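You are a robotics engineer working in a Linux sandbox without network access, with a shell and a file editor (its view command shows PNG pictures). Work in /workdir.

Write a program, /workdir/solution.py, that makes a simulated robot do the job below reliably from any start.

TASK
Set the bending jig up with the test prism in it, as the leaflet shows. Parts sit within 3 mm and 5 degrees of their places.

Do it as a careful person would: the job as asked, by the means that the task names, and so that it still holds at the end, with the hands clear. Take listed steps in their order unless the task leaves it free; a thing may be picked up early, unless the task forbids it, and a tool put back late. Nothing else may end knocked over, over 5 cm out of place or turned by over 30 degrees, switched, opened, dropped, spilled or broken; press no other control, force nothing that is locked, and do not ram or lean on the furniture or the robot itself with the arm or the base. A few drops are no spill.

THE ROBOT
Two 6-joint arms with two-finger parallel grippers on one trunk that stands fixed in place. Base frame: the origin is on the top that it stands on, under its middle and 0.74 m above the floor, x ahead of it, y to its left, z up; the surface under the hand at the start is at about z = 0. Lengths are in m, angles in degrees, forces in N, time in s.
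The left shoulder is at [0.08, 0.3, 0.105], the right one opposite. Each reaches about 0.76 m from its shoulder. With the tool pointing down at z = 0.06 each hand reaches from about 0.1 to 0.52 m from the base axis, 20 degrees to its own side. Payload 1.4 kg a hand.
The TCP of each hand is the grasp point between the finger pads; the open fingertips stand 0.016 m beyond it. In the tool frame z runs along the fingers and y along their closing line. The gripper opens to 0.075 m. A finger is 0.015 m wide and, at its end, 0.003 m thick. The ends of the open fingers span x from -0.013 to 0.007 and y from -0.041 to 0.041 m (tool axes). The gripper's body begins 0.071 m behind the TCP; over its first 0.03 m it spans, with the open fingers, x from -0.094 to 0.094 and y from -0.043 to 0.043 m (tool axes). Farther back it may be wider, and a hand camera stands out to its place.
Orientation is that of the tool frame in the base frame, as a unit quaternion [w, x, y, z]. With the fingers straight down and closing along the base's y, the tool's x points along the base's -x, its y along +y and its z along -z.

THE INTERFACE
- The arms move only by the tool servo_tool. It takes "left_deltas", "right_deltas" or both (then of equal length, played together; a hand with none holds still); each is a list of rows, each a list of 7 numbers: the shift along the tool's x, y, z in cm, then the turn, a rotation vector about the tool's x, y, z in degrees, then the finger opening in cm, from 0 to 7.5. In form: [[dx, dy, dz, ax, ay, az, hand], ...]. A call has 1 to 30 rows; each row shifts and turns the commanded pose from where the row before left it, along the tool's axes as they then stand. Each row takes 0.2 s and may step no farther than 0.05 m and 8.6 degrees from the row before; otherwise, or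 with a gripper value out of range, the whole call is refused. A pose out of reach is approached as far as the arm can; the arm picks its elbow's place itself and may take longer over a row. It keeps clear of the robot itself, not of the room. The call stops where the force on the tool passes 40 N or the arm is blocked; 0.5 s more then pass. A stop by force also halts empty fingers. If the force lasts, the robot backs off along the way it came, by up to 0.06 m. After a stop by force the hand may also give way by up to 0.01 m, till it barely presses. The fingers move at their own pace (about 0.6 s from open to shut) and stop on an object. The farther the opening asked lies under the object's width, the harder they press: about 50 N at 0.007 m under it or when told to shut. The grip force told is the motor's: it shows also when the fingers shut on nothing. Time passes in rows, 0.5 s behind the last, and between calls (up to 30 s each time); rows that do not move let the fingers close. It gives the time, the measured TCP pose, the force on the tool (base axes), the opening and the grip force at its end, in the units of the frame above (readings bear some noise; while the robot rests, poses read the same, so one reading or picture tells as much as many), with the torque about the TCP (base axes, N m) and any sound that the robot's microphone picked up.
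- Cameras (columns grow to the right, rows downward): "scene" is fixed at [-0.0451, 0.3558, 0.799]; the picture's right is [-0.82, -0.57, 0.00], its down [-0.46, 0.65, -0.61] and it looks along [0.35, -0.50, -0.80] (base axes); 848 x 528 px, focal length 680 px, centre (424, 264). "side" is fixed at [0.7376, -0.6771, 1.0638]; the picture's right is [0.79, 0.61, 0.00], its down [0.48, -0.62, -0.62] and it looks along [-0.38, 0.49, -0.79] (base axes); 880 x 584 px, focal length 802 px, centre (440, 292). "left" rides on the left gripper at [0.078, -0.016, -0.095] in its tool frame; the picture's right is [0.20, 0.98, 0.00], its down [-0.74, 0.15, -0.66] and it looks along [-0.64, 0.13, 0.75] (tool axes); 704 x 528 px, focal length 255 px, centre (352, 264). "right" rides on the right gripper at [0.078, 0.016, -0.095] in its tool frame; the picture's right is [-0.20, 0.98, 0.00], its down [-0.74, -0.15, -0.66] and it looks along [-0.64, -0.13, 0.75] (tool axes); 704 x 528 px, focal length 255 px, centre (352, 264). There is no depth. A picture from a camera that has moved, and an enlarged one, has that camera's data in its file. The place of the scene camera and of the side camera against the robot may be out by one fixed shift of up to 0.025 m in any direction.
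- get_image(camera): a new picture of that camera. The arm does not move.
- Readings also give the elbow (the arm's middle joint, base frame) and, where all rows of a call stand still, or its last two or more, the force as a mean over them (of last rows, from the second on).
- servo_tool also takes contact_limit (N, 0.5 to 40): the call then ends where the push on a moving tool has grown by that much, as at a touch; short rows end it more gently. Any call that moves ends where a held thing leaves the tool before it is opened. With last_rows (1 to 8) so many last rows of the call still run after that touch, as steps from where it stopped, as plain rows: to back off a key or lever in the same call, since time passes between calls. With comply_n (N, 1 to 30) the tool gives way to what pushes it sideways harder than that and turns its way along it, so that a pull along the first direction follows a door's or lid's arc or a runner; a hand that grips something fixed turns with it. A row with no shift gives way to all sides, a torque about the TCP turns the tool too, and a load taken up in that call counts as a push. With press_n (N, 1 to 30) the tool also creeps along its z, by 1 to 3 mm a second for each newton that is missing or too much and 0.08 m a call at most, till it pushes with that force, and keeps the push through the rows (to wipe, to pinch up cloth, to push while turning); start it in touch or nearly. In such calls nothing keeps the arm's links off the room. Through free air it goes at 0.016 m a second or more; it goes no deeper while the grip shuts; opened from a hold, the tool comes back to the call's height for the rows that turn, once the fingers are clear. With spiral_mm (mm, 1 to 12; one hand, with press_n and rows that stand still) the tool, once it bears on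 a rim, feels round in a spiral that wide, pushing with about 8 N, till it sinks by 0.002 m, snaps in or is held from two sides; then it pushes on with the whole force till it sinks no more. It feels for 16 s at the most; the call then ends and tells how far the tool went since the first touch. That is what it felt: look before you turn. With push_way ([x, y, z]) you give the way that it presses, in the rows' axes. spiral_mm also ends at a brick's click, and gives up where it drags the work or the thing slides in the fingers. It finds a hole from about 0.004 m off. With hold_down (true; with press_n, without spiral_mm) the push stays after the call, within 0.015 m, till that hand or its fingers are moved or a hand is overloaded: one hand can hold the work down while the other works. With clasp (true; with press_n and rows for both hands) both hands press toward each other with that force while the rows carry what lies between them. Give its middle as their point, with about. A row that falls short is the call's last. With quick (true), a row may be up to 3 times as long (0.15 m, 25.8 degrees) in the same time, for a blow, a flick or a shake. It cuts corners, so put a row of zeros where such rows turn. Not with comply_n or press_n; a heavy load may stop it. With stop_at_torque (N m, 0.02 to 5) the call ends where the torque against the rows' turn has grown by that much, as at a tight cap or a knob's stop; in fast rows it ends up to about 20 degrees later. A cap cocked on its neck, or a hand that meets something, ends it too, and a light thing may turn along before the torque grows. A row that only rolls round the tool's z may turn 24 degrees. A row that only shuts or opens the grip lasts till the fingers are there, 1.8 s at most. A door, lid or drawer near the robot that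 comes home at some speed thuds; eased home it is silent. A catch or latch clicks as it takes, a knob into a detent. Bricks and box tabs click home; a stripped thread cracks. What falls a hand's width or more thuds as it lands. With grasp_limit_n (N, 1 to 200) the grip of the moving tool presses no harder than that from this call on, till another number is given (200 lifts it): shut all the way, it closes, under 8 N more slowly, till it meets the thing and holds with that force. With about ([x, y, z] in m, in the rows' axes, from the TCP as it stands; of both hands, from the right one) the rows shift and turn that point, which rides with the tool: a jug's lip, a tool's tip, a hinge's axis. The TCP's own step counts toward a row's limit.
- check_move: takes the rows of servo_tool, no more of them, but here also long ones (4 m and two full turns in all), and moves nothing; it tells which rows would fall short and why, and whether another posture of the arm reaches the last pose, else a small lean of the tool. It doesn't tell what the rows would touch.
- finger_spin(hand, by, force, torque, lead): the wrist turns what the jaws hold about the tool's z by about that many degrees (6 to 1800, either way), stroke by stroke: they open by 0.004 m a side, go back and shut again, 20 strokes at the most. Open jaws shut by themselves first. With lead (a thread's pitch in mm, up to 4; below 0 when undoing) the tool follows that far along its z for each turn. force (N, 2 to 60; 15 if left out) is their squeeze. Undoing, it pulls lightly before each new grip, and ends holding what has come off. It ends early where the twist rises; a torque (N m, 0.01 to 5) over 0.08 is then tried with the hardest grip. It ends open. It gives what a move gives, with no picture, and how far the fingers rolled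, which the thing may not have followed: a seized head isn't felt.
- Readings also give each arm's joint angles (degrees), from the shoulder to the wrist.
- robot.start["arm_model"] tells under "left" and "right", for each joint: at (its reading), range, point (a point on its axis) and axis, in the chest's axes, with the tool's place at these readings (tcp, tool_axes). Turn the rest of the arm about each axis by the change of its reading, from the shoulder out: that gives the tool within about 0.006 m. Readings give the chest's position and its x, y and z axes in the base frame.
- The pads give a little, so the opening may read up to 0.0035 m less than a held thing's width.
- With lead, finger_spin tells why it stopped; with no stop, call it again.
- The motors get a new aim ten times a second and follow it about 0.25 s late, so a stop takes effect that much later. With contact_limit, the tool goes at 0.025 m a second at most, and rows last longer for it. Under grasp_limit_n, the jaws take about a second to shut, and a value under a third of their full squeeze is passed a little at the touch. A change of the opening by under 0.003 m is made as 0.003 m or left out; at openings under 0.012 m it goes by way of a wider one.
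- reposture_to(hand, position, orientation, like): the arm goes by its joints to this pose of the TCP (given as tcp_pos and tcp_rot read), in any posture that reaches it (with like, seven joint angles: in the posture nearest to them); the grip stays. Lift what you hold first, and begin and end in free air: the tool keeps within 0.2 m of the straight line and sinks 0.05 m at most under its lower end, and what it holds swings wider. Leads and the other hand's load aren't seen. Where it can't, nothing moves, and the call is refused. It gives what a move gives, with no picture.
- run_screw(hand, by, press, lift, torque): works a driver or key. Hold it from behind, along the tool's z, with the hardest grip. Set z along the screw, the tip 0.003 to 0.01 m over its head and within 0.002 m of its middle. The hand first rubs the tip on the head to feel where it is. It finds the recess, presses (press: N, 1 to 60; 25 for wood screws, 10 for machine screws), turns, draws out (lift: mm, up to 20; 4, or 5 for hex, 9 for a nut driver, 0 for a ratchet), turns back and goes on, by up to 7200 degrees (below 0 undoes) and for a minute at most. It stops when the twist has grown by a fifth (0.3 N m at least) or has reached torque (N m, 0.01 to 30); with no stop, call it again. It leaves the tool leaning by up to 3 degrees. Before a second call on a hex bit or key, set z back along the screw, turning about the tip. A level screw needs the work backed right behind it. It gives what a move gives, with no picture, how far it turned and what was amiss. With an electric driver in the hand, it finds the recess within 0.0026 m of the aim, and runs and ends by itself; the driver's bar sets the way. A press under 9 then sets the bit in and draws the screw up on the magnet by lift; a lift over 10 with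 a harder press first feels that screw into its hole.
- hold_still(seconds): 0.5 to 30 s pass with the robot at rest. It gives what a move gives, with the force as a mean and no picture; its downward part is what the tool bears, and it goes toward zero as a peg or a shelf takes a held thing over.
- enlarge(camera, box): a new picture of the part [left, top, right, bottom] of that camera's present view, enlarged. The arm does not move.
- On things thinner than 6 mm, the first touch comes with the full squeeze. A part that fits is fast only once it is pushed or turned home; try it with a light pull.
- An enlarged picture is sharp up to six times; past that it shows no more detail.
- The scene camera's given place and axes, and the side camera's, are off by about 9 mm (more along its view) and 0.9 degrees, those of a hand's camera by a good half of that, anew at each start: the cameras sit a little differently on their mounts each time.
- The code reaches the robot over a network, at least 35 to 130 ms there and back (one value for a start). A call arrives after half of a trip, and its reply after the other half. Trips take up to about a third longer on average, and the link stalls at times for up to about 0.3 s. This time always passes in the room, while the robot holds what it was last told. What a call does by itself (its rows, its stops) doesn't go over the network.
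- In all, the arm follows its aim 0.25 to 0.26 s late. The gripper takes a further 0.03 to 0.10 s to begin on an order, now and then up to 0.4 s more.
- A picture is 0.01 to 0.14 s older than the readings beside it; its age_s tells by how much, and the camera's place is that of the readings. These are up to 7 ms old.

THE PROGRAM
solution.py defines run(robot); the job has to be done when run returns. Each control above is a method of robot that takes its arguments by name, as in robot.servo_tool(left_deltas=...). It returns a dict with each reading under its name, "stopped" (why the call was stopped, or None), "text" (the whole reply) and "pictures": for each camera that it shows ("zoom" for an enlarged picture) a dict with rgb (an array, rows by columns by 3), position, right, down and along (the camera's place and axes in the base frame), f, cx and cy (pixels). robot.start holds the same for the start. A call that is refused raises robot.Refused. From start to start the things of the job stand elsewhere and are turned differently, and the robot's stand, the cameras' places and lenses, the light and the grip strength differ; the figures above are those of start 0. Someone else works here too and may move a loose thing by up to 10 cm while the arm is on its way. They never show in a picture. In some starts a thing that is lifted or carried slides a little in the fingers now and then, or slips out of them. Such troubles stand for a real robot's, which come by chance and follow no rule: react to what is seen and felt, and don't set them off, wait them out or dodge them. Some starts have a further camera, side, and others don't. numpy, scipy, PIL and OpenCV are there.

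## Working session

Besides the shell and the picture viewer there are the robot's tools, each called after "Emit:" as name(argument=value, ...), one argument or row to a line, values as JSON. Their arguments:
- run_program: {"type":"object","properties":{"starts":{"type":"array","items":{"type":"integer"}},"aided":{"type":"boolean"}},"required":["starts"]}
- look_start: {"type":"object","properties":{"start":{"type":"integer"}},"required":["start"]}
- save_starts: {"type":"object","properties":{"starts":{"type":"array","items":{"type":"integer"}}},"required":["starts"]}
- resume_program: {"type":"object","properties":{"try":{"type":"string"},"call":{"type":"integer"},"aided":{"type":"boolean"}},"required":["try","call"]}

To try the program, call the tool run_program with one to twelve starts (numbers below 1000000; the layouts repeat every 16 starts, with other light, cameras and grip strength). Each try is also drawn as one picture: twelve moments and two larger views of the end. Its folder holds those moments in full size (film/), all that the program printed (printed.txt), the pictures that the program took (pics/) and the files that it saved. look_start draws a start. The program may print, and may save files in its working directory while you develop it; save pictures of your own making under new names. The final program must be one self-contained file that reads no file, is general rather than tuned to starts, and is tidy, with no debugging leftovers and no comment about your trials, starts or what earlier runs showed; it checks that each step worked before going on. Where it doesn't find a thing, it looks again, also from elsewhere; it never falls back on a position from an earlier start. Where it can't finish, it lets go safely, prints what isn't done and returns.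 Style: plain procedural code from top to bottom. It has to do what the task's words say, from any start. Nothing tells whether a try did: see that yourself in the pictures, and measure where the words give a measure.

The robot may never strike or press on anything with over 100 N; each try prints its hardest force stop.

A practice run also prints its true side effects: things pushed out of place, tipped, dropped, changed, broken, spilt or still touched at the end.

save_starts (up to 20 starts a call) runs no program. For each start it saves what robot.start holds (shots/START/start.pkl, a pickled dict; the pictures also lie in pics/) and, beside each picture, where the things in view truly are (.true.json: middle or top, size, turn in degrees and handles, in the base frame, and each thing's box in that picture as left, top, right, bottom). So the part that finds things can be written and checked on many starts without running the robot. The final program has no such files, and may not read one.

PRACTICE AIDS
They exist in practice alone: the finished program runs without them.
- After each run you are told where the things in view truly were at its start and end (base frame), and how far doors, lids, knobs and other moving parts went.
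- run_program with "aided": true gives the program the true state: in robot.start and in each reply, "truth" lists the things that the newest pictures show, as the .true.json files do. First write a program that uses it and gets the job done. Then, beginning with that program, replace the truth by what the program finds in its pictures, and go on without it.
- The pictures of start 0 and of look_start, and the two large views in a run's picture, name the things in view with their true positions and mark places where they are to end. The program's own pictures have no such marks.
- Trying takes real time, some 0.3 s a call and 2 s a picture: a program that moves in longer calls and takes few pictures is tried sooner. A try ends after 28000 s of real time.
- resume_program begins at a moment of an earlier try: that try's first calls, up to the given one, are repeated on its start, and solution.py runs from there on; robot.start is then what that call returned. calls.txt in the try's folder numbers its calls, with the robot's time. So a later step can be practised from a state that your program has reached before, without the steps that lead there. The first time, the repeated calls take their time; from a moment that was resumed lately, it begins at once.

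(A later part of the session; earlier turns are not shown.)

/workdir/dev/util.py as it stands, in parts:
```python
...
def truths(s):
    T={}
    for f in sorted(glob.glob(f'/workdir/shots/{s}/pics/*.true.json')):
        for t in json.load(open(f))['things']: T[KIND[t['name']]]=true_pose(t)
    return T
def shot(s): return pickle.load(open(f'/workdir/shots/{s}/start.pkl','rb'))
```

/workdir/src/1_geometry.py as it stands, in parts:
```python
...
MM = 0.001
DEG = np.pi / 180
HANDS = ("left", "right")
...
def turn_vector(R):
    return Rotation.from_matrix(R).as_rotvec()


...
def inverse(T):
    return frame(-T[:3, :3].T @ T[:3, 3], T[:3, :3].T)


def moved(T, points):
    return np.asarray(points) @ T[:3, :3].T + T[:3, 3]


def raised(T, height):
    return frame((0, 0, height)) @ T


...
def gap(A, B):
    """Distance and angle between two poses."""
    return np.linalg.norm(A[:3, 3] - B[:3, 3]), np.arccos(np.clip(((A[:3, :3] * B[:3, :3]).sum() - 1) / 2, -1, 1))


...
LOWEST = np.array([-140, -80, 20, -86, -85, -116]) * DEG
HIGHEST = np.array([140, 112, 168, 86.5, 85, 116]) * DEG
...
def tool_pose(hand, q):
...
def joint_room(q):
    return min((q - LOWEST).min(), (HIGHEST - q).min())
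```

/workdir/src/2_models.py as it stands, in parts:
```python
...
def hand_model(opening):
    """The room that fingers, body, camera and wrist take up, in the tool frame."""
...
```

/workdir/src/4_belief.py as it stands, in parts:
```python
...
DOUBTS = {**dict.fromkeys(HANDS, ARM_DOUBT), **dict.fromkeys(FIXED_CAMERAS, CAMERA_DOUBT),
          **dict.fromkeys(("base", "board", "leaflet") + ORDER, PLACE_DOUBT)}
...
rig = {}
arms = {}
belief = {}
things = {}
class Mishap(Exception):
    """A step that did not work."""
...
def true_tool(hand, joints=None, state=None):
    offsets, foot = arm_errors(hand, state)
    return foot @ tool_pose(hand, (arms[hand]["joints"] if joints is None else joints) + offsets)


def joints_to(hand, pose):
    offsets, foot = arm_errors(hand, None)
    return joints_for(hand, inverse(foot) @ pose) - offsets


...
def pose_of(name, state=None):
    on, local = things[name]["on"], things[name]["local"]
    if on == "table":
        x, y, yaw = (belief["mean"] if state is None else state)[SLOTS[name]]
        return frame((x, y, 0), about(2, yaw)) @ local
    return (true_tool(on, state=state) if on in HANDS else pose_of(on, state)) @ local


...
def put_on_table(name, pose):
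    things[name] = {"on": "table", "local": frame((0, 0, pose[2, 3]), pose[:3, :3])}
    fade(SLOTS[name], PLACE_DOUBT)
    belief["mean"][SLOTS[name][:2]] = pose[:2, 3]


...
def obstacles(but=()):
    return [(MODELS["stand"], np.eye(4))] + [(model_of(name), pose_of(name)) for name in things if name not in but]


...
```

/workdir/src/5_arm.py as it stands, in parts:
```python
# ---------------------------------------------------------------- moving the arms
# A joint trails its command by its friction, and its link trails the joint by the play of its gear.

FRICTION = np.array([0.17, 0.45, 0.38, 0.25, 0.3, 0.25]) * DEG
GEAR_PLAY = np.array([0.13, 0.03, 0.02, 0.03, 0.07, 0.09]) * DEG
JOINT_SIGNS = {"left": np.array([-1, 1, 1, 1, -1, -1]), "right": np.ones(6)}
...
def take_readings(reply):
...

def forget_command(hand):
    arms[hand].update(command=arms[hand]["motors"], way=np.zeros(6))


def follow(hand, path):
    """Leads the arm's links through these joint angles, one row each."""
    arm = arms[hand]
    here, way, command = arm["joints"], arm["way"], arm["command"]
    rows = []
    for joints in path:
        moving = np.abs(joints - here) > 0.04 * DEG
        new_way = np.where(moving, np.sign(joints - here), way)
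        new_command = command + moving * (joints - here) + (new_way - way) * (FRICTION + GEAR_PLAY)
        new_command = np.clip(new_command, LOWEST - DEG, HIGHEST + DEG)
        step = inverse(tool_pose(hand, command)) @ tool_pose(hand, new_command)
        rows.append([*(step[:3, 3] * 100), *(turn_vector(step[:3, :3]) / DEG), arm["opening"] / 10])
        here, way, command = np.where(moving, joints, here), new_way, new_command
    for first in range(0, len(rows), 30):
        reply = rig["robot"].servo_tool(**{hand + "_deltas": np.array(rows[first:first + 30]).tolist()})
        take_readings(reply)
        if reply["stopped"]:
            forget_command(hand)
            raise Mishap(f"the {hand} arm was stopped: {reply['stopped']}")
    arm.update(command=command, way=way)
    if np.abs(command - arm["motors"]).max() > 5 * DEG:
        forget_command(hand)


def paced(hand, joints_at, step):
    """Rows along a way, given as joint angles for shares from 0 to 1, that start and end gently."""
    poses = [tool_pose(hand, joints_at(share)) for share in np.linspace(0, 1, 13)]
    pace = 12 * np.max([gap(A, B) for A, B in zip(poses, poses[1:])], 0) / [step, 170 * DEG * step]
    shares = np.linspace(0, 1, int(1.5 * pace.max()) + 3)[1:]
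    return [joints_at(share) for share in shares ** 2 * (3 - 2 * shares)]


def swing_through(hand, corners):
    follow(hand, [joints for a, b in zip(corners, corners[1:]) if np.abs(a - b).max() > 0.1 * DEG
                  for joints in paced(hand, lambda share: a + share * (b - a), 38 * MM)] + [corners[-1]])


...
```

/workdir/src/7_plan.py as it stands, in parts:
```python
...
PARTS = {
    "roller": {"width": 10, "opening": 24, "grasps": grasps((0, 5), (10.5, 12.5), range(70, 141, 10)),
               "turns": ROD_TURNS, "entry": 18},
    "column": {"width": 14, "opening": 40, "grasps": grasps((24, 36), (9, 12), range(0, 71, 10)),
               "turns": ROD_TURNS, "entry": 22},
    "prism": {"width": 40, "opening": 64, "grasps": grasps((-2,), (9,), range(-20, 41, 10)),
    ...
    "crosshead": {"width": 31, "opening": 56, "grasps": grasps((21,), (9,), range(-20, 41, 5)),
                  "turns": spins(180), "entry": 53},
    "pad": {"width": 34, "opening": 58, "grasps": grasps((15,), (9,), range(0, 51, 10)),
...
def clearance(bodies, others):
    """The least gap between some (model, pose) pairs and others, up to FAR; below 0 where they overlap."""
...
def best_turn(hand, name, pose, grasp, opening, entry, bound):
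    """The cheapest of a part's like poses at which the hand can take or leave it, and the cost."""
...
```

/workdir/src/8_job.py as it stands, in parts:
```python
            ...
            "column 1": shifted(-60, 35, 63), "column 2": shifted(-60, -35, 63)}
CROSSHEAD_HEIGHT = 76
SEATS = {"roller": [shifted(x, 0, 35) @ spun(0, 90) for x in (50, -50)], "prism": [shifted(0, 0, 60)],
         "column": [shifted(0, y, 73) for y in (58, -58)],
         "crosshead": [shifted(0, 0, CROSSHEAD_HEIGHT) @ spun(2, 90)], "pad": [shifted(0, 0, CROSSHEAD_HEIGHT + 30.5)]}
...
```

```bash
cd /workdir && cat > /tmp/lay.py <<'E'
exec(open('dev/util.py').read())
for s in range(16):
    T=truths(s)
    print(s,' '.join(f"{k[:2]} {T[k][0,3]/MM:.0f},{T[k][1,3]/MM:.0f}@{np.arctan2(T[k][1,0],T[k][0,0])/DEG:.0f}" for k in('base','board','prism','crosshead','pad','leaflet') if k in T), 'side' in shot(s)['pictures'])
E
python3 /tmp/lay.py
```

```text
0 ba 227,-64@105 bo 252,-348@-124 pr 389,35@74 cr 493,97@-96 pa 205,231@174 le 676,-71@-91 True
1 ba 342,-3@30 bo 434,-292@-114 pr 356,369@127 cr 503,256@-93 pa 150,80@132 le 694,-32@-88 True
2 ba 345,16@-21 bo 491,-299@-92 pr 342,309@0 cr 400,207@-169 pa 531,280@21 le 700,-5@-89 True
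3 ba 323,-36@-68 bo 430,-358@-102 pr 284,299@31 cr 472,345@-151 pa 582,196@105 le 649,-137@-95 True
4 ba 490,105@-92 bo 342,-280@-80 pr 335,127@-103 cr 311,-48@-111 pa 299,281@63 le 731,1@-88 True
5 ba 245,-71@178 bo 286,-383@-76 pr 151,121@117 cr 358,154@-25 pa 435,252@75 le 582,-169@-78 True
6 ba 406,-2@21 bo 356,-260@-80 pr 370,363@4 cr 182,49@60 pa 490,210@-90 le 676,64@-92 True
7 ba 208,-14@36 bo 382,-279@-84 pr 229,361@-5 cr 398,261@48 pa 356,146@89 le 624,-59@-101 True
8 ba 450,119@-33 bo 301,-209@-117 pr 146,152@-88 cr 395,298@180 pa 577,281@78 le 696,-1@-89 True
9 ba 325,-77@-19 bo 449,-397@-83 pr 196,155@-7 cr 500,160@117 pa 314,227@129 True
10 ba 398,-96@4 bo 457,-358@-65 pr 234,153@-141 cr 432,108@2 pa 569,319@170 le 730,-80@-90 True
11 ba 256,97@124 bo 341,-219@-114 pr 317,410@109 cr 498,473@-46 pa 451,351@108 le 724,5@-91 True
12 ba 277,-11@178 bo 485,-172@-87 pr 207,240@141 cr 416,203@65 pa 219,132@162 le 698,61@-83 True
13 ba 215,36@-19 bo 270,-240@-105 pr 426,283@-179 cr 386,51@-103 pa 462,95@167 le 662,115@-79 True
14 ba 357,37@-130 bo 345,-280@-75 pr 349,329@109 cr 536,75@-89 pa 555,282@122 le 711,83@-86 True
15 ba 252,73@136 bo 324,-196@-105 pr 436,133@101 cr 448,294@-23 pa 363,468@-11 le 695,182@-81 True
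```

```bash
cd /workdir && cp -r src dev/src_007 && python3 - <<'E'
import re
s=open('src/5_arm.py').read()
head=s[:s.index('def forget_command')]
head=head.replace('''# A joint trails its command by its friction, and its link trails the joint by the play of its gear.

FRICTION = np.array([0.17, 0.45, 0.38, 0.25, 0.3, 0.25]) * DEG
''','''# A link trails its command by the joint's friction and the gear's play, and sags by an amount that is
# learnt on the way. Moves end with the same run-up of all joints, so that they stick alike each time.

FRICTION = np.array([0.38, 0.63, 0.47, 0.38, 0.47, 0.44]) * DEG
RUN_UP = np.array([1.2, 1.8, 1.8, -1.6, 1.5, 1.3]) * DEG
''')
body='''def forget_command(hand):
    arms[hand].update(command=arms[hand]["motors"], aim=arms[hand]["joints"], way=np.zeros(6), sag=np.zeros(6))


def follow(hand, path):
    """Leads the arm's links through these joint angles, one row each."""
    arm = arms[hand]
    aim, way, command = arm["aim"], arm["way"], arm["command"]
    needed = np.abs(np.array(path) - aim).max(0) > 0.3 * DEG
    rows = []
    for joints in path:
        moving = needed & (((joints - aim) * way > 0) | (np.abs(joints - aim) > 0.15 * DEG))
        way, aim = np.where(moving, np.sign(joints - aim), way), np.where(moving, joints, aim)
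        before = tool_pose(hand, command)
        command = np.where(moving, np.clip(aim + arm["sag"] + way * FRICTION, LOWEST - DEG, HIGHEST + DEG), command)
        step = inverse(before) @ tool_pose(hand, command)
        rows.append([*(step[:3, 3] * 100), *(turn_vector(step[:3, :3]) / DEG), arm["opening"] / 10])
    for first in range(0, len(rows), 30):
        try:
            reply = rig["robot"].servo_tool(**{hand + "_deltas": np.array(rows[first:first + 30]).tolist()})
            take_readings(reply)
            trouble = reply["stopped"]
        except rig["robot"].Refused as refusal:
            trouble = str(refusal)
        if trouble:
            forget_command(hand)
            raise Mishap(f"the {hand} arm was stopped: {trouble}")
    arm.update(command=command, aim=aim, way=way)


def learn_sag(hand):
    """To be called after a move through free air."""
    arm = arms[hand]
    if np.abs(arm["aim"] - arm["joints"]).max() > 5 * DEG:
        forget_command(hand)
        raise Mishap(f"the {hand} arm did not get to its place")
    arm["sag"] = arm["sag"] + 0.8 * (arm["aim"] - arm["joints"])


def eased(count):
    shares = np.linspace(0, 1, count + 1)[1:]
    return shares ** 2 * (3 - 2 * shares)


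def paced(hand, joints_at, step):
    """Rows along a way, given as joint angles for shares from 0 to 1, that start and end gently."""
    poses = [tool_pose(hand, joints_at(share)) for share in np.linspace(0, 1, 13)]
    pace = 12 * np.max([gap(A, B) for A, B in zip(poses, poses[1:])], 0) / [step, 160 * DEG * step]
    return [joints_at(share) for share in eased(int(1.5 * pace.max()) + 2)]


def swing_through(hand, corners):
    """Turns the joints from one set of angles to the next, and runs up to the last."""
    start = corners[-1] - RUN_UP
    corners = [arms[hand]["aim"], *corners[:-1], start]
    path = [joints for a, b in zip(corners, corners[1:]) if np.abs(a - b).max() > 0.1 * DEG
            for joints in paced(hand, lambda share: a + share * (b - a), 36 * MM)]
    follow(hand, path + [start + share * RUN_UP for share in (0, *eased(5))])
    learn_sag(hand)


def line_up(hand, goal, points, tolerance):
    """Brings the tool to a pose close by, till some points in its frame stand right as seen from above."""
    joints = joints_to(hand, goal)
    if joint_room(joints) < 0:
        raise Mishap(f"the {hand} arm can't reach that far")
    for _ in range(5):
        miss = moved(true_tool(hand), points) - moved(goal, points)
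        if np.linalg.norm(miss[:, :2], axis=1).max() < tolerance and -2 * MM < miss[:, 2].mean() < 5 * MM:
            return
        swing_through(hand, [joints])


def shift_height(hand, change, step=12 * MM):
    """Moves the tool straight up or down, by at most `step` in a row."""
    start = true_tool(hand, arms[hand]["aim"])
    path = paced(hand, lambda share: joints_to(hand, raised(start, share * change)), step)
    follow(hand, [np.clip(joints, LOWEST, HIGHEST) for joints in path])


def held_up(hand):
    """How far the tool stays above its aim."""
    return true_tool(hand)[2, 3] - true_tool(hand, arms[hand]["aim"])[2, 3]


def set_fingers(hand, opening):
    arms[hand]["opening"] = opening
    follow(hand, [arms[hand]["aim"]] * 3)


'''
open('src/5_arm.py','w').write(head+body)
E
sed -n 1,30p runs/007_start13/calls.txt | cut -c1-200; grep -n "crosshead\|pad" -i runs/007_start13/printed.txt | tail -12 | cut -c1-200
```

```text
1 2.1 s servo_tool
2 6.2 s servo_tool
3 6.3 s enlarge
4 8.4 s servo_tool
5 12.5 s servo_tool
6 12.6 s enlarge
7 12.9 s get_image
8 13.0 s get_image
9 35.6 s servo_tool
10 37.6 s servo_tool
11 37.7 s get_image
12 42.7 s servo_tool
13 42.9 s get_image
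14 48.3 s servo_tool
15 54.2 s servo_tool
16 54.4 s get_image
17 59.4 s servo_tool
18 59.5 s get_image
19 67.0 s servo_tool
20 68.7 s servo_tool
21 68.8 s enlarge
22 70.4 s servo_tool
23 72.0 s servo_tool
24 73.3 s servo_tool
25 74.5 s servo_tool
26 75.8 s servo_tool
27 75.9 s enlarge
28 77.5 s servo_tool
29 79.9 s servo_tool
30 86.7 s servo_tool
367:[264 433s]   fit #61 right f382 crosshead s=0.83 sh=1.00 chi=0 [ 0. -0.  0.] [-0. -0.  0.]
368:[264 433s]   SEAT crosshead [ 0.4  0.7 58.4] [ 0.3 -0.1 -0.1]
375:[270 439s]   fit #62 right f378 crosshead s=0.83 sh=1.00 chi=0 [-0. -0. -0.] [-0. -0. -0.]
376:[270 439s]   SEAT crosshead [ 1.4  2.1 58.1] [ 0.4 -0.1 -0. ]
383:[276 446s]   fit #63 right f382 crosshead s=0.83 sh=1.00 chi=0 [-0.  0.  0.] [ 0.  0. -0.]
384:[276 446s]   SEAT crosshead [ 0.1  0.4 57.5] [ 0.1  0.2 -0.1]
387:[278 452s]   fit #64 right f405 crosshead s=0.84 sh=0.86 chi=0 [-0.1  0.   0. ] [ 0.  0. -0.]
388:[278 452s]   SEAT crosshead [-1.1  0.3  3.7] [-0.1  0.2 -0. ]
393:[282 460s]   fit #65 right f402 crosshead s=0.77 sh=0.89 chi=26 [ 1.8 -0.1  3. ] [ 0.8  0.2 -0. ]
394:[282 460s] PLAN pad ('left', np.float64(0.17), array([-27.,  43.,  68.,  59.,  -1.,  -5.]), array([-61.,   7.,  94.,  70.,   7.,  40.]), array([ 2.,  0., 24.]))
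397:[287 477s]   fit #66 left f530 pad s=0.76 sh=1.00 chi=0 [1.  0.1 0.9] [-0.1 -0.2 -3.6]
408:[298 490s]   fit #67 left f471 pad s=0.83 sh=1.00 chi=1 [ 0.8 -0.5  0.4] [-0.1 -0.2  1.4]
```

```bash
cd /workdir && sed -i 's/CROSSHEAD_HEIGHT = 76/CROSSHEAD_HEIGHT = 80/' src/8_job.py && sed -i 's/"turns": spins(180), "entry": 53/"turns": spins(180), "entry": 48/' src/7_plan.py && cat > /tmp/q.py <<'E'
exec(open('dev/util.py').read())
import sys
for s,name in ((8,'prism'),(12,'prism'),(3,'crosshead'),(8,'crosshead'),(15,'crosshead')):
    T=truths(s); spreads=np.concatenate(list(DOUBTS.values())); belief.update(mean=0*spreads,doubt=np.diag(spreads**2)); things.clear()
    for k in('base','board','prism','crosshead','pad','leaflet'):
        if k in T: put_on_table(k,T[k])
    part=PARTS[name]; goal=pose_of('base')@SEATS[name][0]
    print(s,name)
    for hand in HANDS:
        print(hand,'take',np.array([best_turn(hand,name,pose_of(name),g,part['opening'],20*MM,99)[0] for g in part['grasps']]).round(1))
        print(hand,'put ',np.array([best_turn(hand,name,goal,g,part['width']+12,part['entry']*MM,99)[0] for g in part['grasps']]).round(1))
    if name=='prism':
        for g in part['grasps']:
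            for l in part['turns'][:2]:
                t=pose_of(name)@l@g; print((joints_to('left',t)/DEG).round(), round(clearance([(hand_model(64),t)],obstacles([name]))/MM))
E
python3 /tmp/q.py
```

```text
8 prism
left take [ 0.3  0.1  0.  99.  99.  99.  99. ]
left put  [99.  99.  99.   0.1  0.3  0.6  1. ]
right take [99.  99.  99.   0.1  0.3  0.6  1. ]
right put  [99 99 99 99 99 99 99]
[-70.  11. 123.  65.  -6.  17.] 5
[ -30.  -45.  160.   53.   17. -124.] -41
[-68.   1. 129.  59.  -3.  20.] 18
[ -42.  -38.  155.   56.    7. -134.] -31
[-65.  -9. 136.  53.  -0.  23.] 8
[ -51.  -29.  149.   60.   -0. -143.] -11
[-62. -19. 142.  48.   4.  26.] -10
[ -58.  -19.  142.   66.   -5. -150.] 11
[-56. -30. 149.  44.  10.  30.] -19
[ -63.   -9.  135.   72.   -8. -156.] 30
[-49. -40. 155.  41.  18.  35.] -23
[ -66.    1.  129.   78.  -11. -161.] 22
[-39. -49. 160.  39.  29.  41.] -34
[ -69.   11.  122.   85.  -12. -165.] 7
12 prism
left take [ 0.3  0.1 99.  99.  99.  99.  99. ]
left put  [99.  99.   0.3  0.1  0.3  0.7  1.1]
right take [99 99 99 99 99 99 99]
right put  [ 1.  99.   0.1  0.1  0.3  0.7  1.1]
[   3.  -57.  163.   59.   13. -140.] -45
[-29.  10. 125.  66.  -4.  10.] 20
[  -9.  -46.  157.   60.    5. -150.] -41
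[-27.  -1. 131.  59.  -2.  11.] 17
[ -16.  -34.  151.   63.   -0. -157.] -18
[-26. -12. 138.  54.  -0.  13.] -1
[ -21.  -22.  144.   68.   -3. -162.] 2
[-23. -23. 144.  49.   3.  15.] -22
[ -24.  -11.  137.   73.   -5. -166.] 24
[-20. -35. 151.  45.   6.  18.] -40
[ -26.   -0.  131.   79.   -6. -169.] 30
[-15. -47. 157.  42.  12.  21.] -51
[ -28.   10.  124.   85.   -7. -171.] 20
[ -7. -60. 163.  42.  20.  26.] -48
3 crosshead
left take [99.  99.  99.  99.   0.1  0.   0.1  0.2  0.3  0.4  0.7 99.  99. ]
left put  [99 99 99 99 99 99 99 99 99 99 99 99 99]
right take [99 99 99 99 99 99 99 99 99 99 99 99 99]
right put  [99.  99.  99.  99.  99.  99.   0.7  0.2  0.3  0.4  0.6  0.8  1. ]
8 crosshead
left take [99.  99.   0.3  0.   0.   0.   0.1  0.1  0.3  0.4  0.6  0.8  1. ]
left put  [99 99 99 99 99 99 99 99 99 99 99 99 99]
right take [99 99 99 99 99 99 99 99 99 99 99 99 99]
right put  [99. 99. 99. 99. 99. 99. 99. 99. 99. 99. 99. 99.  1.]
15 crosshead
left take [99.  99.  99.   0.4  0.   0.   0.1  0.2  0.3  0.4  0.6  0.8  1. ]
left put  [99 99 99 99 99 99 99 99 99 99 99 99 99]
right take [99 99 99 99 99 99 99 99 99 99 99 99 99]
right put  [99.  99.  99.  99.  99.  99.  99.   0.5  0.3  0.4  0.6  0.8  1. ]
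```

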